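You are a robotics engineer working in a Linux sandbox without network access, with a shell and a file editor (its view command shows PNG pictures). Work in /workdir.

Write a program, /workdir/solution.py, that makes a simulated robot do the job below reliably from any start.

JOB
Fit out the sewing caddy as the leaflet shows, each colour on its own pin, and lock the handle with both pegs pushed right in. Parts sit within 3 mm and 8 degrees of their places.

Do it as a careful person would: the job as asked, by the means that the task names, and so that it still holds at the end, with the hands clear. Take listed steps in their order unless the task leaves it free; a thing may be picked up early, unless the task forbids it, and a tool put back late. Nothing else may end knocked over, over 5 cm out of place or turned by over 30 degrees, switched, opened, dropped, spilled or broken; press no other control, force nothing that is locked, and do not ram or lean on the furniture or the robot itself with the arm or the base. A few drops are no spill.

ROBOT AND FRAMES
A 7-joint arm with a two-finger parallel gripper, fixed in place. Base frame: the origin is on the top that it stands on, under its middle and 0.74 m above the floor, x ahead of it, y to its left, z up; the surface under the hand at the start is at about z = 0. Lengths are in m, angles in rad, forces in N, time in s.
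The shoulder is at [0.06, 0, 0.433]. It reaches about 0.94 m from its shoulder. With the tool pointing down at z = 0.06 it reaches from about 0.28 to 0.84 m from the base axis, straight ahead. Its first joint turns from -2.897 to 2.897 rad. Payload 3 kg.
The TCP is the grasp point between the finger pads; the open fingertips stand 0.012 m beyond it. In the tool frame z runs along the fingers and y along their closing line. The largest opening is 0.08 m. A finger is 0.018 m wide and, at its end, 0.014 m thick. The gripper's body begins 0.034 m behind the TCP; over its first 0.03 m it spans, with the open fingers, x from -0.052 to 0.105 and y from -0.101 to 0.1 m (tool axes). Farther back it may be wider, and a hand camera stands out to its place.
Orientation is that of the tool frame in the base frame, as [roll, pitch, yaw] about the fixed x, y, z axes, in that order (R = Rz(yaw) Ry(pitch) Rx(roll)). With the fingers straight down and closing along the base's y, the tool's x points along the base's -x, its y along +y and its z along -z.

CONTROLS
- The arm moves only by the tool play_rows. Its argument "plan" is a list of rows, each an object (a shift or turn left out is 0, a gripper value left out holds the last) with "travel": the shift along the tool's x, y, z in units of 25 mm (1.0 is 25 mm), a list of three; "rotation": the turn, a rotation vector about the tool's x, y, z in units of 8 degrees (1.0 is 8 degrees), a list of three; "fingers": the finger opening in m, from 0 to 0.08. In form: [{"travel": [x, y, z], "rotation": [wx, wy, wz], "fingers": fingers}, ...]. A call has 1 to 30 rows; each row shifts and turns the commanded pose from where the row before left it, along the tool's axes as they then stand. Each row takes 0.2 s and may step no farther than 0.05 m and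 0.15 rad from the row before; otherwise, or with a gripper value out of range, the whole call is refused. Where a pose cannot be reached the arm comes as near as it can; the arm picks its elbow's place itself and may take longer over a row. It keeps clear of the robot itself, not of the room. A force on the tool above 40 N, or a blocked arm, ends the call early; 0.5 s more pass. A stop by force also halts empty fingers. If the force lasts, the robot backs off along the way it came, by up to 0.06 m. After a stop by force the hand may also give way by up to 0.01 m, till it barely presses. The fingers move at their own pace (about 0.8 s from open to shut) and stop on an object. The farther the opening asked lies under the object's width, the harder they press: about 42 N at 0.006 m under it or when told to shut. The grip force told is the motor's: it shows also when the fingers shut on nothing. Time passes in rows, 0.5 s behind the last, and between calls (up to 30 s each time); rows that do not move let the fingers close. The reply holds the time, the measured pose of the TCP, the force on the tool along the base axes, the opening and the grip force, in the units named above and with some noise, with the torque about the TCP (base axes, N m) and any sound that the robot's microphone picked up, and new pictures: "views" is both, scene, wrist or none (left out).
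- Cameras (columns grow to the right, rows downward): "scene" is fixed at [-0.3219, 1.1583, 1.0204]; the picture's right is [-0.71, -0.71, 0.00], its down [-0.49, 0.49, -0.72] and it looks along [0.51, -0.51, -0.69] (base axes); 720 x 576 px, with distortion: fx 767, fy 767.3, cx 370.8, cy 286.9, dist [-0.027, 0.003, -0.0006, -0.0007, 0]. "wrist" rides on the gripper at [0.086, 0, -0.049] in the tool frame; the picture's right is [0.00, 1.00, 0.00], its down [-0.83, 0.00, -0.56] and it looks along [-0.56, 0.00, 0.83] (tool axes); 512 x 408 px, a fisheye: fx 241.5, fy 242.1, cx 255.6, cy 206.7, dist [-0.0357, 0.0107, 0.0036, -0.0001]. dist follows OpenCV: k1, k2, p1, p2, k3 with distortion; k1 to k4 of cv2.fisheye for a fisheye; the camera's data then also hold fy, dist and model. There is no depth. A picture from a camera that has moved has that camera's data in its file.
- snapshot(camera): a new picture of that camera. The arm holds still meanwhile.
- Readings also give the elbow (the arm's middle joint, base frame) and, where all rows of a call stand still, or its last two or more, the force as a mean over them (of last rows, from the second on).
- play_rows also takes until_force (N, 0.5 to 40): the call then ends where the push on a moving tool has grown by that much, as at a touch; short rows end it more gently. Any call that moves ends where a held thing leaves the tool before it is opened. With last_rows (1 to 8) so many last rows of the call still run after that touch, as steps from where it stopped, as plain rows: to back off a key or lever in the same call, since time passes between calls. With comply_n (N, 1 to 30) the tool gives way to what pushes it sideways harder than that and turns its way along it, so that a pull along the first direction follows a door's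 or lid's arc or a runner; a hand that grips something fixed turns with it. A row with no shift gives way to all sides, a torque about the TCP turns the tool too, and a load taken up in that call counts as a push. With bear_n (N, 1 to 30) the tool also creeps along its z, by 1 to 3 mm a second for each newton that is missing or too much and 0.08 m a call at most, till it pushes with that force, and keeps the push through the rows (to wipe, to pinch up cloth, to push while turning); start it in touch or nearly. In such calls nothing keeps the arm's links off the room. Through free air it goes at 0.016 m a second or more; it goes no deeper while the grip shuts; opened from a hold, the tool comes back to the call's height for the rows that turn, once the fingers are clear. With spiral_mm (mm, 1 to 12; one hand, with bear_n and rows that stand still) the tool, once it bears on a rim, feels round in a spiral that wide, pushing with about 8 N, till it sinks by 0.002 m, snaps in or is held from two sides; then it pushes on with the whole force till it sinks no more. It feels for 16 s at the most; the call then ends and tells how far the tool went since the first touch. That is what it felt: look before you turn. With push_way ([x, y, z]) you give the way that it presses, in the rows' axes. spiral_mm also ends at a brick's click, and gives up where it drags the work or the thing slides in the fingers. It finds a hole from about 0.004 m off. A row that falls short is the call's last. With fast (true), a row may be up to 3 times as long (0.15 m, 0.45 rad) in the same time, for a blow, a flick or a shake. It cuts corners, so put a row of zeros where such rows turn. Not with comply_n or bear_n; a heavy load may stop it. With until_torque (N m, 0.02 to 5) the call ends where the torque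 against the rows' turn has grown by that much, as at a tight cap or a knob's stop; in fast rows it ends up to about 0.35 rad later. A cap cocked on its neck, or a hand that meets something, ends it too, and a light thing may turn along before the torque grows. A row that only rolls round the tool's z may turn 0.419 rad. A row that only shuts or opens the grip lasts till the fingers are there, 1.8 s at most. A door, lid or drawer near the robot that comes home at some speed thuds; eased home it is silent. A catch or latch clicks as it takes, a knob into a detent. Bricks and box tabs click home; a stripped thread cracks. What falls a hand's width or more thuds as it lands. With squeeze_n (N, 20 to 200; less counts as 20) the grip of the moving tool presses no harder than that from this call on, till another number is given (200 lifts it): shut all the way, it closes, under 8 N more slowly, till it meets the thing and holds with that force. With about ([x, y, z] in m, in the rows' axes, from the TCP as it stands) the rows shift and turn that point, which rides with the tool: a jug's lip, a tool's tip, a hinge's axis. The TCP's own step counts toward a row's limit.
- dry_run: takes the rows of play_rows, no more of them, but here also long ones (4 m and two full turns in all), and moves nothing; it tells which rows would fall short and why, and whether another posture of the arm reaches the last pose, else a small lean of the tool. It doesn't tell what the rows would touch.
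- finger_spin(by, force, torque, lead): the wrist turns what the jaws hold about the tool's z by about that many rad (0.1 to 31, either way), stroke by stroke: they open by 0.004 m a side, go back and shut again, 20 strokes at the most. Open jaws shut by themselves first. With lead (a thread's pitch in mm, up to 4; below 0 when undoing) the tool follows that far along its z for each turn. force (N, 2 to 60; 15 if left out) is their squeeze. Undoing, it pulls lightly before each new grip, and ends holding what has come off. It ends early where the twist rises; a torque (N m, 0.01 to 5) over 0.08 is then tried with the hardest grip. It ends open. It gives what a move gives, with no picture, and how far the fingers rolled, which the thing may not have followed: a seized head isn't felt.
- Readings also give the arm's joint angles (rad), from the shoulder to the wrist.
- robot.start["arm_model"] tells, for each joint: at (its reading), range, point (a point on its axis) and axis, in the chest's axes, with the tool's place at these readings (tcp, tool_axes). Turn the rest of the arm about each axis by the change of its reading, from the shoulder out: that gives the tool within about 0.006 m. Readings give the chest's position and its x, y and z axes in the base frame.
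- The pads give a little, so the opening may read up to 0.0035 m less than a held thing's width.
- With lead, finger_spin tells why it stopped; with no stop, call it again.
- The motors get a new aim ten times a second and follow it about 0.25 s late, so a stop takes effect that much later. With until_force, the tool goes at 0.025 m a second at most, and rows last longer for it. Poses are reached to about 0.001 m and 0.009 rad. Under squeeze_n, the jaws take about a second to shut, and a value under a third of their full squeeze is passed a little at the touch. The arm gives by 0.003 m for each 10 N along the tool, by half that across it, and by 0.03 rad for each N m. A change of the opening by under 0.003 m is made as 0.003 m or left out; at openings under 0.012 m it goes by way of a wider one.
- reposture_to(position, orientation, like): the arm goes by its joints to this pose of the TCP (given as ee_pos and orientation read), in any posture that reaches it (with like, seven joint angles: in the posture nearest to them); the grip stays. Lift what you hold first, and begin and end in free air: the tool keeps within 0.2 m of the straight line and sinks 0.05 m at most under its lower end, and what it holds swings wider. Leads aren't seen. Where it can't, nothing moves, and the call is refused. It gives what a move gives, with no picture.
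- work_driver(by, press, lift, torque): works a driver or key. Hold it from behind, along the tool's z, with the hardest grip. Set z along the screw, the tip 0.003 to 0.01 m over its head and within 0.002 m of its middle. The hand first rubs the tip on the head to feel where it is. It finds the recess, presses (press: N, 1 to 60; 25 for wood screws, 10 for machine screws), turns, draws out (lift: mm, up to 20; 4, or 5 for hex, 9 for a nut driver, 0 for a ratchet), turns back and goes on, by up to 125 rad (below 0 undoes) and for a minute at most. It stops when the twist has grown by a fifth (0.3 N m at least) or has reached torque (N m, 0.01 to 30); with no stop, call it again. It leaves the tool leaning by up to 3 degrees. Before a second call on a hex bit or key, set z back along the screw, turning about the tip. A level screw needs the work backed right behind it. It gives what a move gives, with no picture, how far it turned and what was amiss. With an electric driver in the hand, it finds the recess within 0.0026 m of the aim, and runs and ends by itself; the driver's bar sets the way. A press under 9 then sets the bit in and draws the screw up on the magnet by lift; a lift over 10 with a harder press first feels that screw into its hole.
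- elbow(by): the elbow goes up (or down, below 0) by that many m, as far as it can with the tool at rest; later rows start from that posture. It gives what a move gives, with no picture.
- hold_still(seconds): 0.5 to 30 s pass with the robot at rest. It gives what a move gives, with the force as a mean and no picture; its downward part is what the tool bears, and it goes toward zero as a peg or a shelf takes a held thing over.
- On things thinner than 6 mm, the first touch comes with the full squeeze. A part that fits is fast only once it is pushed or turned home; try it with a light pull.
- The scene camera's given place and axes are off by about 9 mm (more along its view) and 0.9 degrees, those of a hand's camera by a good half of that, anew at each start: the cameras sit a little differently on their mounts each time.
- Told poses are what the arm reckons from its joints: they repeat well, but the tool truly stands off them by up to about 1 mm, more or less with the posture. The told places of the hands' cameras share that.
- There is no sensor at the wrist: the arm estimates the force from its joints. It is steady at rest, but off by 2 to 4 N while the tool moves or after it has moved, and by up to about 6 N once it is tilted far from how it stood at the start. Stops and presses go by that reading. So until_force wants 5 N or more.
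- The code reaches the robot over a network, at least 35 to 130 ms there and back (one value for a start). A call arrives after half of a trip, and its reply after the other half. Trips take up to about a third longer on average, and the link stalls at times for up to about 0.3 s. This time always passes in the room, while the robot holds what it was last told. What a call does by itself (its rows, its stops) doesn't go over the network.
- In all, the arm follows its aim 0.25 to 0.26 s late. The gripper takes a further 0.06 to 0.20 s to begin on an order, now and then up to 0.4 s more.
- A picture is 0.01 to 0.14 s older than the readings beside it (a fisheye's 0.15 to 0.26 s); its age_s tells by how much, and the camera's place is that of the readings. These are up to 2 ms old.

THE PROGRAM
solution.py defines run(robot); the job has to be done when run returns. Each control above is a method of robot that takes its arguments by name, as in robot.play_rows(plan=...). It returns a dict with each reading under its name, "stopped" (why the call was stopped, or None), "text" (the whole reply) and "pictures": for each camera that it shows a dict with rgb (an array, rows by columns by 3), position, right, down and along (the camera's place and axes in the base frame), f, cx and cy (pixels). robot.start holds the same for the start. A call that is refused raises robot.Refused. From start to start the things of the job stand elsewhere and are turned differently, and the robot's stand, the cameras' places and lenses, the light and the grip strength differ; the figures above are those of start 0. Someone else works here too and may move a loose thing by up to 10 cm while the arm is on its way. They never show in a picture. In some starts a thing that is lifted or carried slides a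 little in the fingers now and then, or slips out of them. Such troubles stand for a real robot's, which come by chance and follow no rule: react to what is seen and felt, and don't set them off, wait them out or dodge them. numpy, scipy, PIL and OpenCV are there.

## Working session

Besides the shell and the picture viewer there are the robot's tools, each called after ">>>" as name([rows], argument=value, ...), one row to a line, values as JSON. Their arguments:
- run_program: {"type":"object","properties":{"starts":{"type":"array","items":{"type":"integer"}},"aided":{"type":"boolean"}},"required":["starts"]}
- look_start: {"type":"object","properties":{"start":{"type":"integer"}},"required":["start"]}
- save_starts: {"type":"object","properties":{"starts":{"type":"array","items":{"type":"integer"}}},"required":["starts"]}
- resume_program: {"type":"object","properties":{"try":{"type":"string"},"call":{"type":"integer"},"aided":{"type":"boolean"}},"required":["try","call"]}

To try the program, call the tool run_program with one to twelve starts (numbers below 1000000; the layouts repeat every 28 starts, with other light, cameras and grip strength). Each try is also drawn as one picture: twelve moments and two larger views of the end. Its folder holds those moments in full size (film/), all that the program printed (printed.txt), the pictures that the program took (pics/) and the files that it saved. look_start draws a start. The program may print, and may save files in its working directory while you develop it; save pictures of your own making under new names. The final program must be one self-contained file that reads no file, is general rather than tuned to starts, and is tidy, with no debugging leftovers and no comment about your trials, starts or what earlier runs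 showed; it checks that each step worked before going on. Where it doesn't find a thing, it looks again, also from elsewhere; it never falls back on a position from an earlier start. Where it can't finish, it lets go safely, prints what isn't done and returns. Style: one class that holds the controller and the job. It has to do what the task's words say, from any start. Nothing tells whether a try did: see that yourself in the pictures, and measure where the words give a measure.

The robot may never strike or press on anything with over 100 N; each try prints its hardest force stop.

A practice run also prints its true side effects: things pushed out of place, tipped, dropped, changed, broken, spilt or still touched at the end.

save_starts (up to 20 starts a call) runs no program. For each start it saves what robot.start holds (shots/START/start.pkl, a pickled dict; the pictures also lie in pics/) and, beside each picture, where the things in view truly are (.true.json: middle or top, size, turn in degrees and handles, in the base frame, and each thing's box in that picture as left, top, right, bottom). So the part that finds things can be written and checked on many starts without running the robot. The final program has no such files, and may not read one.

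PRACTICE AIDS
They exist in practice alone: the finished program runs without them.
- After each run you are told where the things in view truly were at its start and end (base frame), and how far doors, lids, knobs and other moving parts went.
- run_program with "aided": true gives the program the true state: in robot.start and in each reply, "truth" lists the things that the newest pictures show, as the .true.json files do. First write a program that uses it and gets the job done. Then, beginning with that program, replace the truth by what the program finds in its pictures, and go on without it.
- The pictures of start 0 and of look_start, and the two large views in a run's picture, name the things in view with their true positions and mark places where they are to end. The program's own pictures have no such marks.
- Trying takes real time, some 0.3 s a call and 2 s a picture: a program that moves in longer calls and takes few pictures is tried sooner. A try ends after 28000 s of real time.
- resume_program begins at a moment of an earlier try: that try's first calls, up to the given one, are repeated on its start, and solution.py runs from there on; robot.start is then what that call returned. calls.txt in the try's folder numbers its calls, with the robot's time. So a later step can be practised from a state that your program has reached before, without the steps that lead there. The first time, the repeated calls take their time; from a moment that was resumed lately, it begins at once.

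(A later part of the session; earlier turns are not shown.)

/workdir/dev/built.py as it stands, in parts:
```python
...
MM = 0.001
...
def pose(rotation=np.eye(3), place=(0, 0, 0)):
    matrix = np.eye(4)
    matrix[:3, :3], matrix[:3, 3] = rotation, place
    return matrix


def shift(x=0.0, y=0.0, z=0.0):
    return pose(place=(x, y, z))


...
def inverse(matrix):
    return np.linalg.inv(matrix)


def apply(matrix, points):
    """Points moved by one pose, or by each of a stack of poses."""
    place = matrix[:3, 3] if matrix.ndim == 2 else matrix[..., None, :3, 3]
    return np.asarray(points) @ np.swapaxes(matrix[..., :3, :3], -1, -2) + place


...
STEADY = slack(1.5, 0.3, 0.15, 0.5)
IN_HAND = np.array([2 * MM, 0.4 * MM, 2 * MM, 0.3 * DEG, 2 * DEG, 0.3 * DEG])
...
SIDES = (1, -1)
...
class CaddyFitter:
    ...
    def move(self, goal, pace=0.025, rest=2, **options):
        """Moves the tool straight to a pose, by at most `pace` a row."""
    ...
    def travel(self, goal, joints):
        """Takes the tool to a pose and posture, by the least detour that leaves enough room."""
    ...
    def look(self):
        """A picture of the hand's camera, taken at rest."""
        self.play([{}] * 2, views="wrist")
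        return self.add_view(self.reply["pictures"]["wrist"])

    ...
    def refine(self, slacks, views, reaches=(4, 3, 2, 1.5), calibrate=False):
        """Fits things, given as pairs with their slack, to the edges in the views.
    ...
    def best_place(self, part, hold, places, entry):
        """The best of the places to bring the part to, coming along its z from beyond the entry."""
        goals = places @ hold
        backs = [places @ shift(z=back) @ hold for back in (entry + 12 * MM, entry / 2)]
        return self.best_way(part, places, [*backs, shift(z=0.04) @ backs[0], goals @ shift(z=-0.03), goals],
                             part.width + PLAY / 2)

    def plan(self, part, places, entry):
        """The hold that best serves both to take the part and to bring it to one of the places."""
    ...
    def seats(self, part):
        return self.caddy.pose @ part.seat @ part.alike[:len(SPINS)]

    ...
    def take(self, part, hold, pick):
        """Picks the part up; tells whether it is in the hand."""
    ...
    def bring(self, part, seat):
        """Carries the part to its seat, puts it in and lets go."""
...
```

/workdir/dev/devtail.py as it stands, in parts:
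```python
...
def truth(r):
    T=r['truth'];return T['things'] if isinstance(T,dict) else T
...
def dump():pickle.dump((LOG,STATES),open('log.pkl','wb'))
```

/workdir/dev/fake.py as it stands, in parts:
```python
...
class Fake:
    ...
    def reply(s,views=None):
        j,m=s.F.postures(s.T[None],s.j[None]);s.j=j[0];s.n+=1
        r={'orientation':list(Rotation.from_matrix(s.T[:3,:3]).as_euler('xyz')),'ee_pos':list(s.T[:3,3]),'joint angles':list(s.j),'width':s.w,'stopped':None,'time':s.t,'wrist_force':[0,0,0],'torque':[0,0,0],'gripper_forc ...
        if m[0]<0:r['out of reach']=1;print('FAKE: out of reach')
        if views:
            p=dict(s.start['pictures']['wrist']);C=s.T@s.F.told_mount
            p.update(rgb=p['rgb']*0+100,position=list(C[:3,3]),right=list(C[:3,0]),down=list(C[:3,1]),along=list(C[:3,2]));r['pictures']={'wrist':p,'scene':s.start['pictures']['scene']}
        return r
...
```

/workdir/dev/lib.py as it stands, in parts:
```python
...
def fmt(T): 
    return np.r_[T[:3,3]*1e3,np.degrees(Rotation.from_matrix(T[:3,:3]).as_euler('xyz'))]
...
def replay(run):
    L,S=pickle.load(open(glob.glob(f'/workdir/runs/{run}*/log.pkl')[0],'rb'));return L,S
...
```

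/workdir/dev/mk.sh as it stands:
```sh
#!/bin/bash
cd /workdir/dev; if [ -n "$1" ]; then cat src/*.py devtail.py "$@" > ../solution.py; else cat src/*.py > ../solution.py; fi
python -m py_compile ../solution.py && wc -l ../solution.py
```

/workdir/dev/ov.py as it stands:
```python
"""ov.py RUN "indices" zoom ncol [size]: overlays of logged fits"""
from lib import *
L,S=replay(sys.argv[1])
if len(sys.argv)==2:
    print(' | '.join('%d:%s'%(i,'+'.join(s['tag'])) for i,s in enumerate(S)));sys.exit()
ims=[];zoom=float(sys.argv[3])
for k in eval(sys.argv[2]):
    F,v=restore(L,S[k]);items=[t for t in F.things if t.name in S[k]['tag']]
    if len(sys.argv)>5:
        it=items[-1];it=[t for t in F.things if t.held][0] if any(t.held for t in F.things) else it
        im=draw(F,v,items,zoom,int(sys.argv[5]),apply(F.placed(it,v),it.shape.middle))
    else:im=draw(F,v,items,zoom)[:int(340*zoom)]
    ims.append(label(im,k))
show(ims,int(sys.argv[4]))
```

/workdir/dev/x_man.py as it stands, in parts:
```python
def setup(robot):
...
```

View /workdir/pics/a.png

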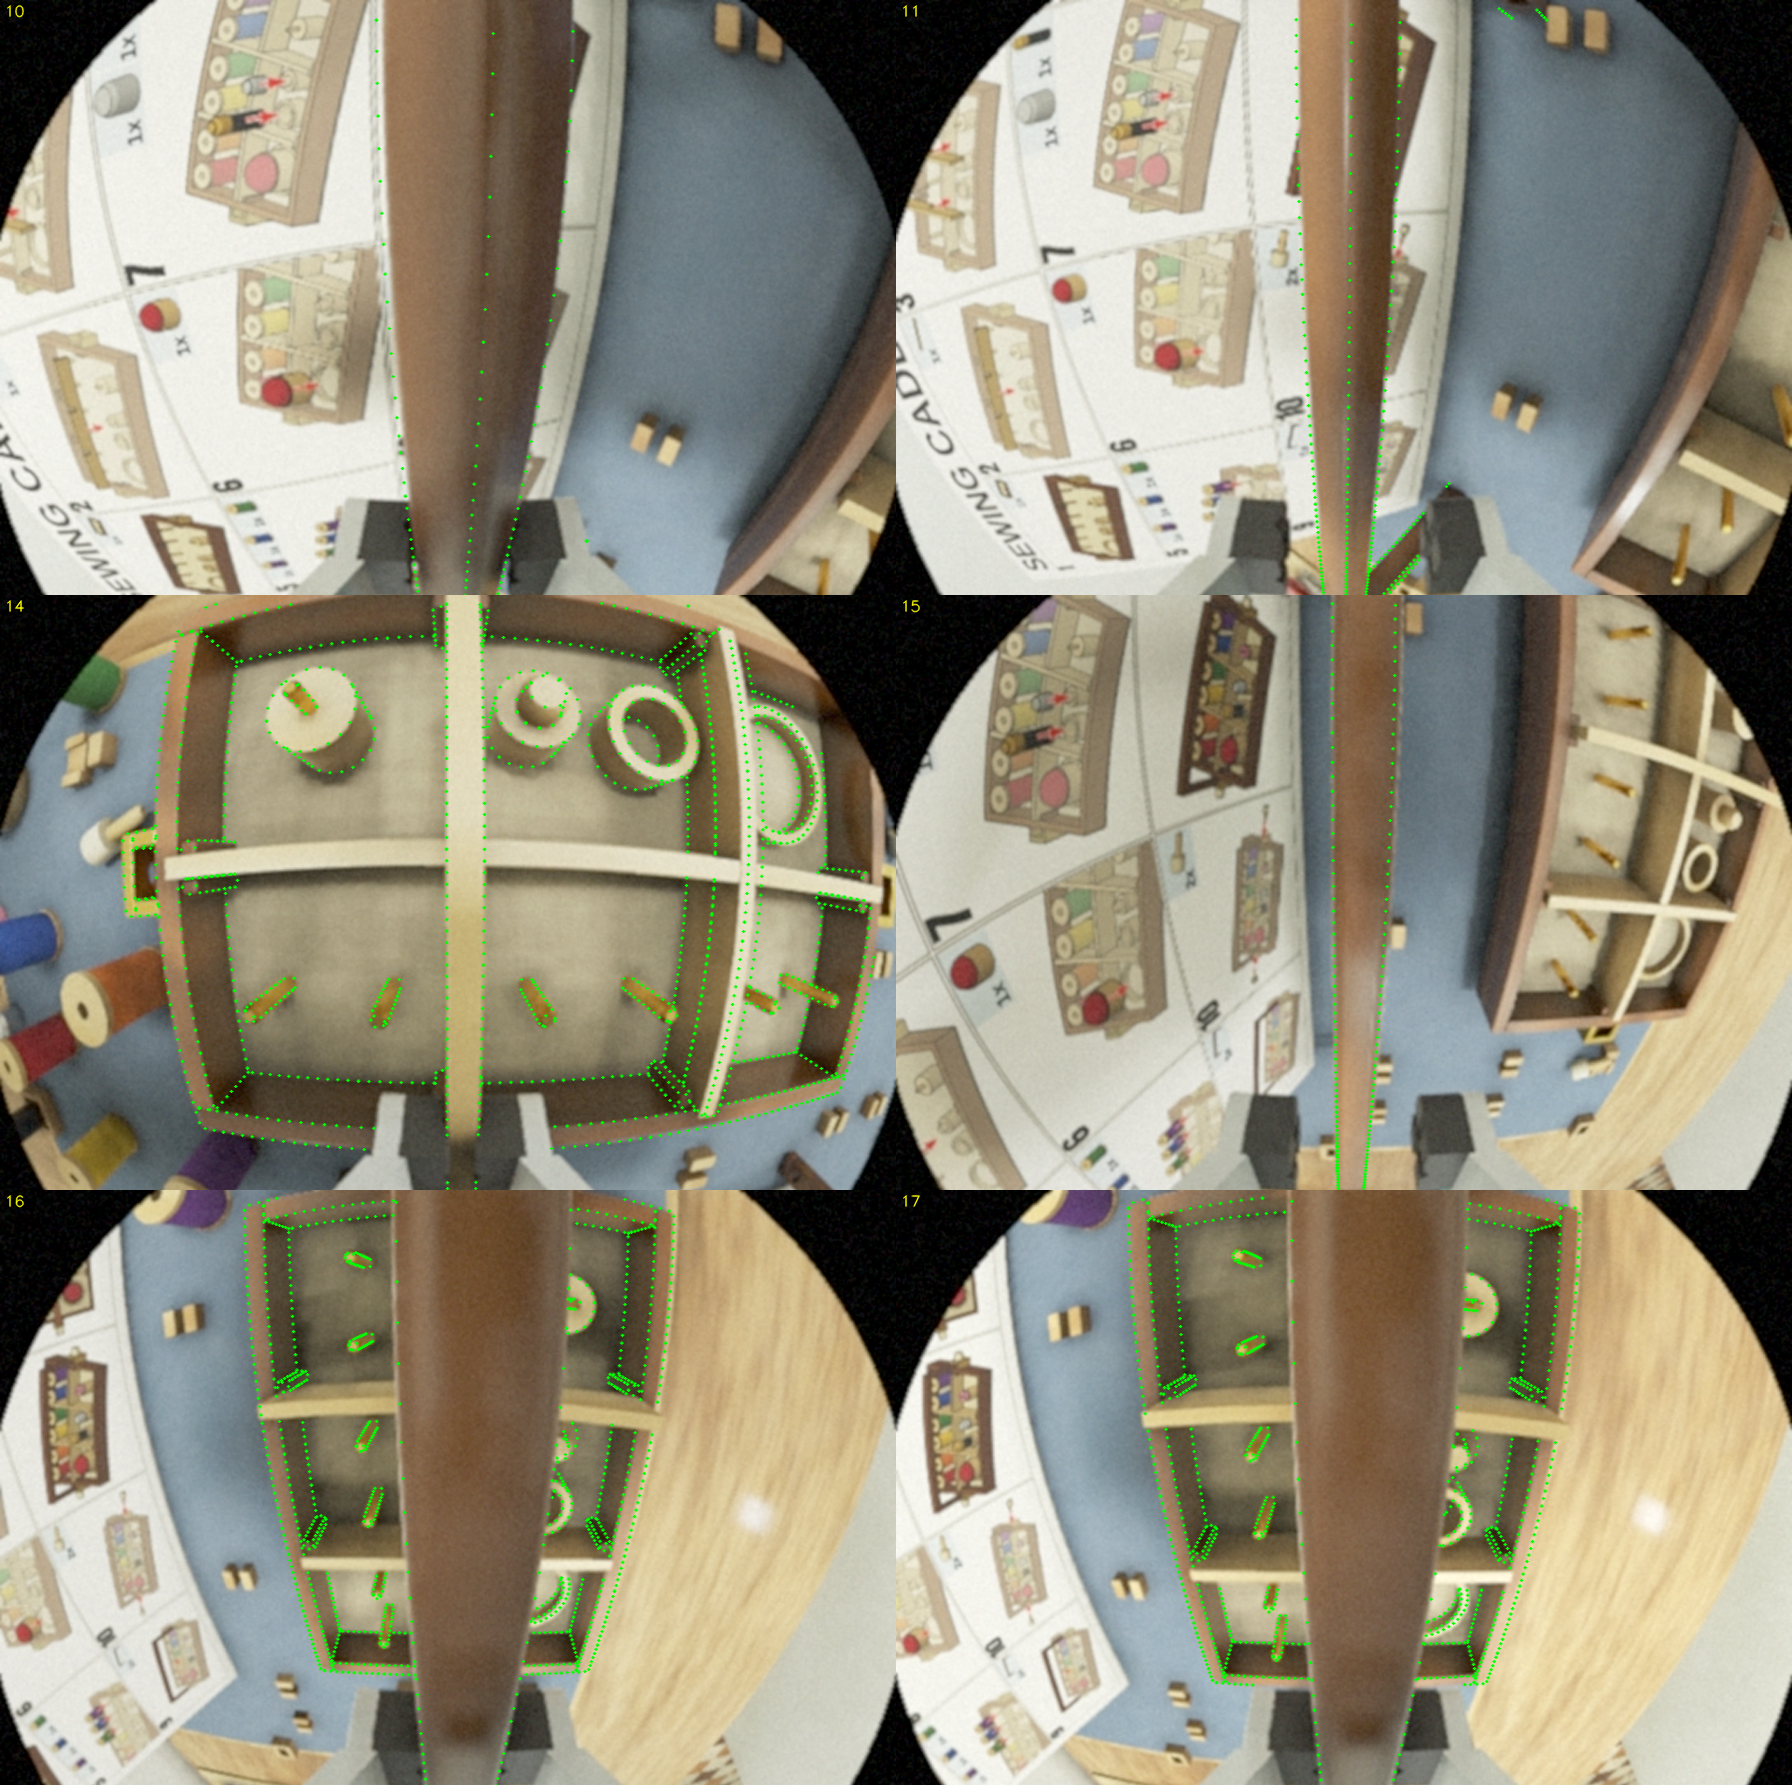

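```bash
cd /workdir/dev
python - <<'E'
s=open('/workdir/dev/x_man.py').read()
s=s[:s.index('def run')]+'''def err(F,p,S):
    E=inverse(S)@F.tool@p.pose;e=fmt(E);L=p.shape.boxes[:,1,0].max() if len(p.shape.boxes) else 0
    return 'x%.2f y%.2f/%.2f z%.1f p%.2f'%(e[0],apply(E,(L,0,0))[1]*1e3,apply(E,(-L,0,0))[1]*1e3,e[2],e[4])
def probe(F,p,offs):
    way=F.best_place(p,inverse(p.pose),F.seats(p),p.entry);F.travel(way.first,way.joints);seat=inverse(F.caddy.pose)@way.where
    F.refine([(F.caddy,STEADY),(p,IN_HAND)],[F.look()],(5,3,2,1.5))
    for n,(dx,dy) in enumerate(offs):
        F.move(F.caddy.pose@seat@shift(dx*MM,dy*MM,p.entry+7*MM)@inverse(p.pose),pace=2*MM)
        C=F.caddy.pose;F.refine([(F.caddy,STEADY),(p,IN_HAND*.2)],[F.look()],(3,2,1.5));S=F.caddy.pose@seat@shift(z=p.entry);log=[]
        for h in (6,5,4,3,2,1):
            F.move(S@shift(dx*MM,dy*MM,h*MM)@inverse(p.pose),rest=1);log.append(err(F,p,S))
        if n<2:print('   ',' | '.join(log))
        ok=F.move(S@shift(dx*MM,dy*MM,-8*MM)@inverse(p.pose),pace=MM,until_force=5)
        print((dx,dy),log[-1],'->',err(F,p,S),'IN' if ok else '--',F.reply['wrist_force'],'dC',fmt(inverse(C)@F.caddy.pose)[[0,1,5]])
    F.move(F.caddy.pose@seat@shift(0,0,p.entry+12*MM)@inverse(p.pose),pace=2*MM)
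def run(robot):
    F=setup(robot);P=F.parts;M=F.mat.pose
    offs=[(0,0)]+[(d*s,0) for d in (.6,1.1,1.7) for s in SIDES]+[(0,d*s) for d in (.6,1.1,1.7) for s in SIDES]
    try:
        for k in (0,2,13):
            p=P[k];print(p.name);r=F.plan(p,F.seats(p),p.entry);print(fmt(r[0]))
            F.take(p,*r);probe(F,p,offs);F.bring(p,None)
    finally:dump()
'''
s=s.replace("r=F.plan(p,F.seats(p),p.entry);print(fmt(r[0]))","r=F.plan(p,F.seats(p),p.entry);print(fmt(r[0]))")
open('/workdir/dev/x_cap.py','w').write(s)
E
./mk.sh x_cap.py; OMP_NUM_THREADS=1 python fake.py 7 2>&1 | tail -5
```

```text
890 ../solution.py
  over    t578 [  0.    0.  -37.5  -0.    0.   -0. ] F [0, 0, 0] w 15.0  
  dcaddy [ 0.  0. -0. -0.  0.  0.] dpart [0. 0. 0. 0. 0. 0.]
  over    t580 [  0.    0.  -36.5  -0.    0.   -0. ] F [0, 0, 0] w 15.0  
  in      t587 [ 0.   0.   1.5 -0.   0.  -0. ] F [0, 0, 0] w 15.0  
calls 433 time 590.499999999999
```

>>> run_program(starts=[7], aided=true)

```text
start 7: the program ran to its end; ended at 597 s after 435 calls; force stops 0; side effects: none; picture: runs/016_start7/film.png
truly, at the start (base frame, m): sewing caddy middle [0.278, 0.35, 0.042], turned -90.0 degrees; long divider middle [0.433, 0.35, 0.027], turned -90.0 degrees; cross divider middle [0.373, 0.625, 0.027], turned 0.0 degrees; cross divider middle [0.373, 0.565, 0.027], turned 0.0 degrees; red cotton reel middle [0.394, 0.074, 0.035], turned -1.0 degrees; orange cotton reel middle [0.261, 0.157, 0.035], turned 83.0 degrees; yellow cotton reel middle [0.438, 0.075, 0.035], turned -90.0 degrees; green cotton reel middle [0.363, 0.14, 0.035], turned -90.0 degrees; blue cotton reel middle [0.288, 0.075, 0.035], turned -90.0 degrees; purple cotton reel middle [0.438, 0.14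, 0.035], turned -90.0 degrees; wound bobbin middle [0.348, 0.068, 0.015], turned 115.0 degrees; pincushion middle [0.307, -0.024, 0.034], turned -50.0 degrees; needle case middle [0.428, 0.01, 0.046], turned -90.0 degrees; steel thimble middle [0.395, -0.033, 0.01], turned -9.0 degrees; carrying handle middle [0.328, 0.688, 0.072], turned 0.0 degrees; locking peg middle [0.12, 0.579, 0.009], turned 121.0 degrees
truly, at the end (base frame, m): sewing caddy middle [0.278, 0.35, 0.042], turned -90.0 degrees; long divider middle [0.278, 0.351, 0.047], turned -90.0 degrees; cross divider middle [0.373, 0.625, 0.027], turned 0.0 degrees; cross divider middle [0.278, 0.392, 0.047], turned 0.0 degrees; red cotton reel middle [0.394, 0.074, 0.035], turned -1.0 degrees; orange cotton reel middle [0.261, 0.157, 0.035], turned 83.0 degrees; yellow cotton reel middle [0.438, 0.075, 0.035], turned -90.0 degrees; green cotton reel middle [0.363, 0.14, 0.035], turned -90.0 degrees; blue cotton reel middle [0.288, 0.075, 0.035], turned -90.0 degrees; purple cotton reel middle [0.438, 0.14, 0.035], turned -90.0 degrees; wound bobbin middle [0.348, 0.068, 0.015], turned 115.0 degrees; needle case middle [0.428, 0.01, 0.046], turned -90.0 degrees; carrying handle middle [0.276, 0.357, 0.122], turned -90.0 degrees; locking peg middle [0.12, 0.579, 0.009], turned 121.0 degrees; locking peg middle [0.17, 0.163, 0.018], turned 78.0 degrees; caddy board middle [0.418, 0.35, 0.012], turned -90.0 degrees
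| x-0.10 y0.69/-0.23 z2.5 p0.03
(0.6, 0) x-0.10 y0.69/-0.23 z2.5 p0.03 -> x0.14 y1.12/-0.38 z2.5 p-0.08 -- [1.1, -0.1, 0.4] dC [-0.02 -0.07  0.03]
(-0.6, 0) x-0.74 y-0.72/0.57 z2.4 p0.43 -> x-0.42 y-0.80/0.49 z2.3 p0.38 -- [1.1, 1.0, 0.8] dC [ 0.05  0.11 -0.02]
(1.1, 0) x0.45 y0.73/-0.66 z2.4 p-0.06 -> x0.45 y0.83/-0.56 z2.3 p-0.06 -- [1.7, 0.2, -0.7] dC [-0.07 -0.18  0.03]
(-1.1, 0) x-1.14 y-0.83/0.41 z2.2 p0.05 -> x-1.14 y-0.68/-0.02 z2.1 p0.05 -- [1.6, 1.8, -0.1] dC [-0.04 -0.06  0.01]
(1.7, 0) x1.19 y-0.32/0.16 z2.4 p-0.21 -> x1.29 y0.01/0.20 z2.4 p-0.21 -- [2.0, -0.6, 3.3] dC [-0.21  0.18 -0.01]
(-1.7, 0) x-1.71 y1.20/-0.49 z2.7 p-0.07 -> x-1.51 y0.98/-0.71 z2.7 p-0.07 -- [0.3, -0.2, 0.6] dC [ 0.3  -0.07  0.02]
(0, 0.6) x-0.56 y0.83/0.80 z2.5 p0.31 -> x-0.42 y0.21/1.63 z2.5 p0.20 -- [0.9, 1.0, 0.9] dC [-0.05  0.08 -0.02]
(0, -0.6) x0.20 y-0.27/-1.15 z2.8 p-0.10 -> x0.16 y-0.80/-1.10 z2.8 p0.01 -- [0.8, 1.4, 1.3] dC [-0.19 -0.05 -0.02]
(0, 1.1) x-0.27 y0.77/0.46 z2.5 p-0.02 -> x-0.25 y0.77/0.46 z2.6 p-0.07 -- [1.8, 2.1, -0.3] dC [ 0.06  0.04 -0.  ]
(0, -1.1) x0.34 y-0.71/-0.82 z2.6 p-0.09 -> x0.24 y-0.61/-0.72 z2.6 p-0.09 -- [2.6, 0.9, 1.6] dC [-0.   -0.02  0.01]
(0, 1.7) x-0.16 y2.32/2.32 z2.5 p0.12 -> x0.04 y2.58/2.58 z2.5 p0.12 -- [0.3, 0.8, 2.8] dC [ 0.22 -0.07  0.01]
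(0, -1.7) x0.52 y-1.80/-1.34 z2.7 p-0.07 -> x0.44 y-2.09/-1.33 z2.4 p-0.12 -- [1.2, 0.1, 0.8] dC [-0.23  0.06 -0.02]
  dcaddy [ 0.17 -0.08 -0.04 -0.04 -0.04 -0.01] dpart [ 0.48 -0.01 -0.07  0.   -0.49 -0.09]
  over    t572 [  0.6   0.3 -37.6   0.4  -0.3   0.1] F [0.3, 0.3, -0.3] w 15.6  
  dcaddy [-0.13 -0.05  0.04  0.01 -0.01  0.02] dpart [ 0.02 -0.01  0.2  -0.   -0.02 -0.01]
  over    t574 [  0.9  -0.1 -36.4  -0.2  -0.1   0.1] F [0.3, 0.0, -0.1] w 15.6  
  in      t576 [  0.7  -0.2 -35.9  -0.2  -0.1   0. ] F [1.1, -0.2, 0.9] w 15.6 stopped in row 3: the force on the tool  
   time: 592.7
ee_pos: [0.2757, 0.3511, 0.1798]
orientation: [-3.14, -0.026, -1.562]
wrist_force: [1.5, -1.7, 6.7]
mean force: [0.93, 0.62, 6.95]
torque: [0.23, 0.05, -0.29]
width: 0.0156
gripper_force: 21.4
joint angles: [0.948, 0.171, 0.065, 2.667, -0.084, 0.326, -0.49]
elbow: [0.1338, 0.1129, 0.7298]
joints allow a turn about the tool's z of: [3.316, -3.84]
the tool went since the first touch: [-0.0023, -0.0002, 0.0]
chest position: [0.0, 0.0001, 0.4328]
chest axes: [[1.0, 0.0, 0.0001], [0.0, 1.0, 0.0001], [-0.0001, -0.0001, 1.0]]
  spiral  t593 [  0.8   2.  -35.8   0.    0.   -0.6] F [1.5, -1.7, 6.7] w 15.6
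```

```bash
cd /workdir; grep -v -E '^  (near|down|shut|lifted|over)' runs/016_start7/printed.txt | cut -c1-250 | head -52
```

```text
mount [-1.57  2.47  4.51  0.14 -0.13 -0.18] dcaddy [ 0.31 -0.1   0.18 -0.07 -0.03 -0.16]
long divider
[  0.   0.  35. 180.   0.   0.]
    x-0.08 y0.20/0.62 z5.7 p-0.03 | x-0.38 y-0.80/-0.38 z5.8 p-0.03 | x0.92 y-0.19/0.23 z3.5 p-0.03 | x-0.48 y-0.89/-0.47 z3.2 p-0.03 | x0.17 y1.10/0.01 z1.7 p0.20 | x-0.22 y0.13/-1.21 z0.7 p0.20
(0, 0) x-0.22 y0.13/-1.21 z0.7 p0.20 -> x-0.03 y-0.19/0.98 z-8.1 p0.20 IN [-0.7, 0.8, -0.3] dC [-0.13 -0.07 -0.05]
    x1.59 y0.77/-0.48 z5.8 p-0.25 | x0.14 y0.60/-0.66 z4.9 p0.16 | x-0.03 y-0.72/0.29 z4.8 p0.27 | x1.38 y-0.07/0.95 z3.0 p-0.24 | x0.18 y0.92/-0.83 z1.6 p-0.25 | x0.77 y-0.72/0.29 z1.4 p0.27
(0.6, 0) x0.77 y-0.72/0.29 z1.4 p0.27 -> x1.17 y-0.20/0.31 z-8.2 p-0.25 IN [2.2, 1.2, 1.4] dC [0.   0.02 0.01]
(-0.6, 0) x-0.69 y-0.62/-0.20 z1.5 p-0.19 -> x0.33 y-0.38/0.04 z-4.5 p-0.07 -- [-0.2, -3.4, 2.4] dC [0.05 0.11 0.03]
(1.1, 0) x1.61 y1.07/-0.56 z0.9 p-0.52 -> x0.37 y-0.11/-0.44 z-8.4 p0.51 IN [0.8, 0.3, 0.3] dC [-0.05 -0.08  0.01]
(-1.1, 0) x-1.08 y0.69/-0.64 z1.1 p-0.23 -> x-0.83 y-0.49/-0.07 z-7.1 p0.17 IN [1.9, 0.7, 2.1] dC [0.04 0.06 0.  ]
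(1.7, 0) x2.19 y1.14/-0.35 z1.4 p-0.18 -> x1.05 y-0.69/-0.72 z-7.3 p0.05 IN [0.6, 0.5, 0.6] dC [ 0.03 -0.01 -0.03]
(-1.7, 0) x-2.25 y0.59/-0.43 z1.6 p0.15 -> x-1.35 y-0.44/0.83 z-8.3 p-0.02 IN [1.4, 1.8, 3.7] dC [-0.06  0.08  0.02]
(0, 0.6) x0.26 y1.08/0.46 z0.2 p-0.28 -> x-0.19 y0.90/0.39 z-7.8 p-0.05 IN [0.9, 1.1, 1.0] dC [-0.11 -0.06 -0.01]
(0, -0.6) x0.77 y-0.32/-0.24 z1.6 p-0.26 -> x-0.28 y0.19/-0.88 z-8.8 p0.15 IN [1.8, -0.1, 2.6] dC [-0.06 -0.04 -0.02]
(0, 1.1) x-0.95 y1.18/0.94 z0.7 p0.01 -> x-0.10 y0.68/0.45 z-8.0 p0.24 IN [2.9, 0.6, 1.3] dC [ 0.06 -0.02  0.05]
(0, -1.1) x0.15 y-1.00/-1.36 z1.3 p0.41 -> x-0.11 y-0.36/-0.82 z-7.3 p0.01 IN [1.1, 0.4, 1.7] dC [ 0.09 -0.04 -0.01]
(0, 1.7) x0.09 y1.95/1.12 z1.8 p-0.13 -> x-0.30 y1.77/2.21 z-8.1 p0.16 IN [0.4, 0.4, 2.2] dC [-0.05  0.04  0.  ]
(0, -1.7) x0.53 y-1.37/-1.17 z0.9 p0.11 -> x-0.10 y-1.12/-1.65 z-8.2 p-0.01 IN [1.3, 0.5, 1.7] dC [ 0.03 -0.06 -0.02]
  dcaddy [-0.05  0.13 -0.03  0.01  0.01  0.  ] dpart [-1.25  0.1   1.09  0.07 -1.79 -0.11]
  dcaddy [-0.03 -0.17 -0.08  0.02 -0.01 -0.01] dpart [-0.06  0.   -0.34  0.04 -0.66  0.05]
  in      t219 [-0.2 -0.8  1.  -0.2  0.4 -0.1] F [0.3, 1.3, 3.7] w 5.6  
cross divider
[ 18.   0.  33. 180.   0.   0.]
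    x0.29 y0.15/0.26 z5.6 p0.06 | x0.29 y0.09/0.19 z5.6 p0.06 | x-0.01 y-0.01/0.10 z3.9 p0.06 | x-0.05 y0.21/0.01 z2.6 p-0.06 | x-0.11 y-0.11/-0.00 z2.6 p0.06 | x-0.21 y-0.30/-0.20 z0.6 p0.06
(0, 0) x-0.21 y-0.30/-0.20 z0.6 p0.06 -> x-0.24 y0.14/-0.07 z-7.8 p-0.06 IN [0.2, 0.4, 0.2] dC [ 0.19 -0.03 -0.01]
    x-0.09 y-0.02/0.14 z6.1 p0.04 | x0.84 y-0.32/-0.16 z5.1 p-0.02 | x1.00 y0.09/-0.09 z4.0 p-0.48 | x0.64 y0.25/0.41 z2.9 p0.15 | x0.38 y0.22/0.38 z1.5 p0.27 | x0.47 y-0.97/-0.82 z1.6 p-0.25
(0.6, 0) x0.47 y-0.97/-0.82 z1.6 p-0.25 -> x0.27 y0.88/0.23 z-9.0 p-0.08 IN [1.2, 0.4, 1.5] dC [ 0.    0.04 -0.02]
(-0.6, 0) x-0.63 y-0.15/0.36 z1.6 p-0.13 -> x-0.16 y0.12/-0.51 z-8.8 p0.10 IN [1.6, 1.8, 0.9] dC [-0.06 -0.08 -0.04]
(1.1, 0) x1.64 y-1.00/-0.42 z1.1 p-0.01 -> x0.74 y-0.60/-0.02 z-1.8 p-0.01 -- [-0.3, 0.3, 0.5] dC [ 0.03 -0.06  0.01]
(-1.1, 0) x-1.00 y-0.59/-0.31 z1.0 p-0.00 -> x-0.53 y0.36/-0.49 z-3.2 p0.22 -- [4.5, -0.1, -0.5] dC [-0.04  0.04  0.02]
(1.7, 0) x2.25 y-0.98/-0.70 z0.7 p-0.25 -> x1.85 y-0.81/-0.53 z0.1 p-0.25 -- [0.3, 1.7, -0.2] dC [-0.1  -0.01  0.02]
(-1.7, 0) x-1.80 y0.25/0.47 z1.0 p0.00 -> x-1.55 y0.76/0.98 z-7.7 p0.29 IN [2.0, 0.5, 2.6] dC [ 0.12 -0.05 -0.01]
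(0, 0.6) x0.22 y0.54/0.68 z1.1 p0.18 -> x1.12 y0.79/0.91 z-7.5 p-0.50 -- [0.8, 0.0, 1.6] dC [-0.07 -0.1  -0.03]
(0, -0.6) x0.39 y-0.55/-0.76 z0.9 p0.05 -> x-0.68 y-0.61/-0.81 z-6.7 p0.33 IN [2.8, 3.9, 3.9] dC [0.03 0.11 0.03]
(0, 1.1) x0.51 y0.35/0.13 z0.6 p-0.08 -> x-0.12 y0.90/1.67 z-7.1 p0.32 IN [2.3, 0.8, 1.7] dC [ 0.09 -0.04 -0.01]
(0, -1.1) x0.95 y-1.01/-0.79 z1.5 p-0.52 -> x-0.85 y-0.63/-1.21 z-7.3 p0.17 IN [2.2, 4.8, 2.4] dC [-0.08 -0.07 -0.  ]
(0, 1.7) x1.11 y1.42/1.93 z-0.4 p-0.14 -> x-0.63 y1.60/1.48 z-6.6 p0.26 IN [1.1, -1.7, 1.0] dC [0.05 0.16 0.01]
(0, -1.7) x0.31 y-1.95/-0.57 z0.7 p0.19 -> x0.61 y-1.98/-0.62 z0.4 p-0.15 -- [-0.7, 4.9, -1.4] dC [-0.04 -0.1  -0.04]
  dcaddy [ 0.2  -0.08  0.03  0.05  0.02  0.03] dpart [ 0.41 -0.05 -1.51 -0.05 -2.   -0.03]
  dcaddy [-0.02  0.09 -0.03  0.01  0.01 -0.05] dpart [ 0.04 -0.02 -0.34  0.01 -0.35  0.02]
  in      t412 [ 0.3 -0.8 -0.8 -0.   0.   0.1] F [1.0, 1.8, 3.4] w 5.6  
handle
[  0.    0.  118.5 180.    0.    0. ]
    x-0.06 y-1.05/-0.19 z6.3 p0.07 | x0.82 y-0.15/0.71 z5.0 p-0.16 | x-0.50 y0.28/-1.48 z3.8 p-0.10 | x0.98 y-0.18/0.38 z3.5 p-0.05 | x-0.96 y-0.61/0.24 z2.7 p0.07 | x-0.68 y1.22/0.33 z2.3 p0.13
(0, 0) x-0.68 y1.22/0.33 z2.3 p0.13 -> x-0.38 y1.31/-0.16 z2.3 p0.13 -- [0.8, -1.2, 2.2] dC [ 0.12 -0.02 -0.02]
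    x1.04 y-0.08/0.75 z5.5 p-0.08 | x0.44 y0.96/-0.54 z5.1 p-0.08 | x0.44 y-0.42/0.69 z4.0 p-0.08 | x0.95 y-0.72/0.39 z3.4 p-0.08 | x0.57 y-0.03/-1.24 z2.5 p0.14 | x-0.10 y0.69/-0.23 z2.5 p0.03
(0.6, 0) x-0.10 y0.69/-0.23 z2.5 p0.03 -> x0.14 y1.12/-0.38 z2.5 p-0.08 -- [1.1, -0.1, 0.4] dC [-0.02 -0.07  0.03]
(-0.6, 0) x-0.74 y-0.72/0.57 z2.4 p0.43 -> x-0.42 y-0.80/0.49 z2.3 p0.38 -- [1.1, 1.0, 0.8] dC [ 0.05  0.11 -0.02]
(1.1, 0) x0.45 y0.73/-0.66 z2.4 p-0.06 -> x0.45 y0.83/-0.56 z2.3 p-0.06 -- [1.7, 0.2, -0.7] dC [-0.07 -0.18  0.03]
(-1.1, 0) x-1.14 y-0.83/0.41 z2.2 p0.05 -> x-1.14 y-0.68/-0.02 z2.1 p0.05 -- [1.6, 1.8, -0.1] dC [-0.04 -0.06  0.01]
(1.7, 0) x1.19 y-0.32/0.16 z2.4 p-0.21 -> x1.29 y0.01/0.20 z2.4 p-0.21 -- [2.0, -0.6, 3.3] dC [-0.21  0.18 -0.01]
(-1.7, 0) x-1.71 y1.20/-0.49 z2.7 p-0.07 -> x-1.51 y0.98/-0.71 z2.7 p-0.07 -- [0.3, -0.2, 0.6] dC [ 0.3  -0.07  0.02]
```

```bash
cd /workdir/dev
grep -A5 '^handle' ../runs/016_start7/printed.txt | cut -c1-200; cat > t17.py <<'E'
from lib import *
L,S=replay('016')
for i,s in enumerate(S):
    if 'handle' in s['tag']:
        p,h=s['things'][5+13];print(i,h,fmt(p),[ (t['centre'],t['tilt'],t['yaw']) for t in truth(L[s['n']]) if 'handle' in t['name']],L[s['n']]['ee_pos'])
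E
python t17.py; python - <<'E'
import cv2,glob
f=sorted(glob.glob('/workdir/runs/016_start7/film/*'));print(f)
E
```

```text
handle
[  0.    0.  118.5 180.    0.    0. ]
  near    t424 [ -0.1   0.1 -32.3  -0.3   0.2   0.2] F [1.1, 0.8, 0.6] w 25.6  
  down    t429 [ 0.3 -0.4 -0.8  0.1  0.  -0.4] F [0.4, 1.1, 0.3] w 25.6  
  shut    t430 [ 0.2 -0.5 -0.7  0.2  0.  -0.4] F [0.5, 1.2, 0.4] w 15.6  
  lifted  t432 [  0.3  -0.3 -25.7   0.2   0.   -0.4] F [0.8, 0.2, -1.7] w 15.6  
37 False [334.56 687.88  11.68  -0.    -0.22  -0.14] [([0.328, 0.688, 0.072], 0, 0.0)] [0.3281, 0.6878, 0.1917]
38 True [ -0.39  -0.06 119.83 179.89  -0.09   0.23] [([0.277, 0.356, 0.131], 0, -90.0)] [0.2771, 0.3502, 0.1901]
39 True [ -0.45  -0.06 119.88 179.88  -0.14   0.22] [([0.278, 0.356, 0.126], 0, -90.0)] [0.278, 0.3498, 0.1851]
40 True [ -0.36  -0.07 119.78 179.88  -0.07   0.24] [([0.277, 0.355, 0.127], 0, -90.0)] [0.2774, 0.3487, 0.1858]
41 True [ -0.66  -0.05 119.75 179.9   -0.34   0.24] [([0.278, 0.356, 0.126], 0, -90.0)] [0.2779, 0.3503, 0.1847]
42 True [ -0.67  -0.05 119.68 179.91  -0.34   0.2 ] [([0.278, 0.355, 0.127], 1, -90.0)] [0.2779, 0.3495, 0.1851]
43 True [ -0.79  -0.04 119.54 179.92  -0.45   0.2 ] [([0.277, 0.356, 0.127], 0, -90.0)] [0.2771, 0.3503, 0.1849]
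44 True [ -0.62  -0.05 119.28 179.9   -0.3    0.18] [([0.277, 0.354, 0.126], 0, -90.0)] [0.2769, 0.3485, 0.1843]
45 True [ -0.6   -0.06 119.   179.89  -0.29   0.13] [([0.277, 0.358, 0.126], 1, -90.0)] [0.2775, 0.3509, 0.1839]
46 True [ -0.85  -0.05 118.96 179.91  -0.51   0.13] [([0.278, 0.355, 0.126], 0, -91.0)] [0.278, 0.3496, 0.1837]
47 True [ -0.82  -0.04 118.87 179.92  -0.49   0.1 ] [([0.277, 0.355, 0.126], 0, -90.0)] [0.2773, 0.3501, 0.1843]
48 True [ -0.92  -0.04 118.89 179.93  -0.58   0.1 ] [([0.279, 0.356, 0.126], 0, -90.0)] [0.2785, 0.35, 0.184]
49 True [ -1.06  -0.03 118.98 179.94  -0.7    0.13] [([0.277, 0.355, 0.126], 0, -90.0)] [0.2768, 0.3497, 0.1842]
50 True [ -1.26  -0.03 119.02 179.94  -0.88   0.14] [([0.279, 0.356, 0.126], 1, -90.0)] [0.2786, 0.3498, 0.1842]
51 True [ -1.39  -0.03 119.07 179.94  -1.     0.14] [([0.276, 0.356, 0.126], 0, -90.0)] [0.2756, 0.3502, 0.1841]
52 True [ -1.93  -0.03 118.99 179.94  -1.49   0.05] [([0.278, 0.356, 0.131], 0, -90.0)] [0.2775, 0.3501, 0.1892]
53 True [ -1.96  -0.04 119.19 179.93  -1.51   0.04] [([0.278, 0.357, 0.124], 1, -90.0)] [0.2775, 0.3512, 0.1814]
['/workdir/runs/016_start7/film/00_0s.png', '/workdir/runs/016_start7/film/01_22s.png', '/workdir/runs/016_start7/film/02_59s.png', '/workdir/runs/016_start7/film/03_83s.png', '/workdir/runs/016_start7/film/04_108s.png', '/workdir/runs/016_start7/film/05_150s.png', '/workdir/runs/016_start7/film/06_186s.png', '/workdir/runs/016_start7/film/07_259s.png', '/workdir/runs/016_start7/film/08_323s.png', '/workdir/runs/016_start7/film/09_400s.png', '/workdir/runs/016_start7/film/10_547s.png', '/workdir/runs/016_start7/film/11_597s.png']
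```

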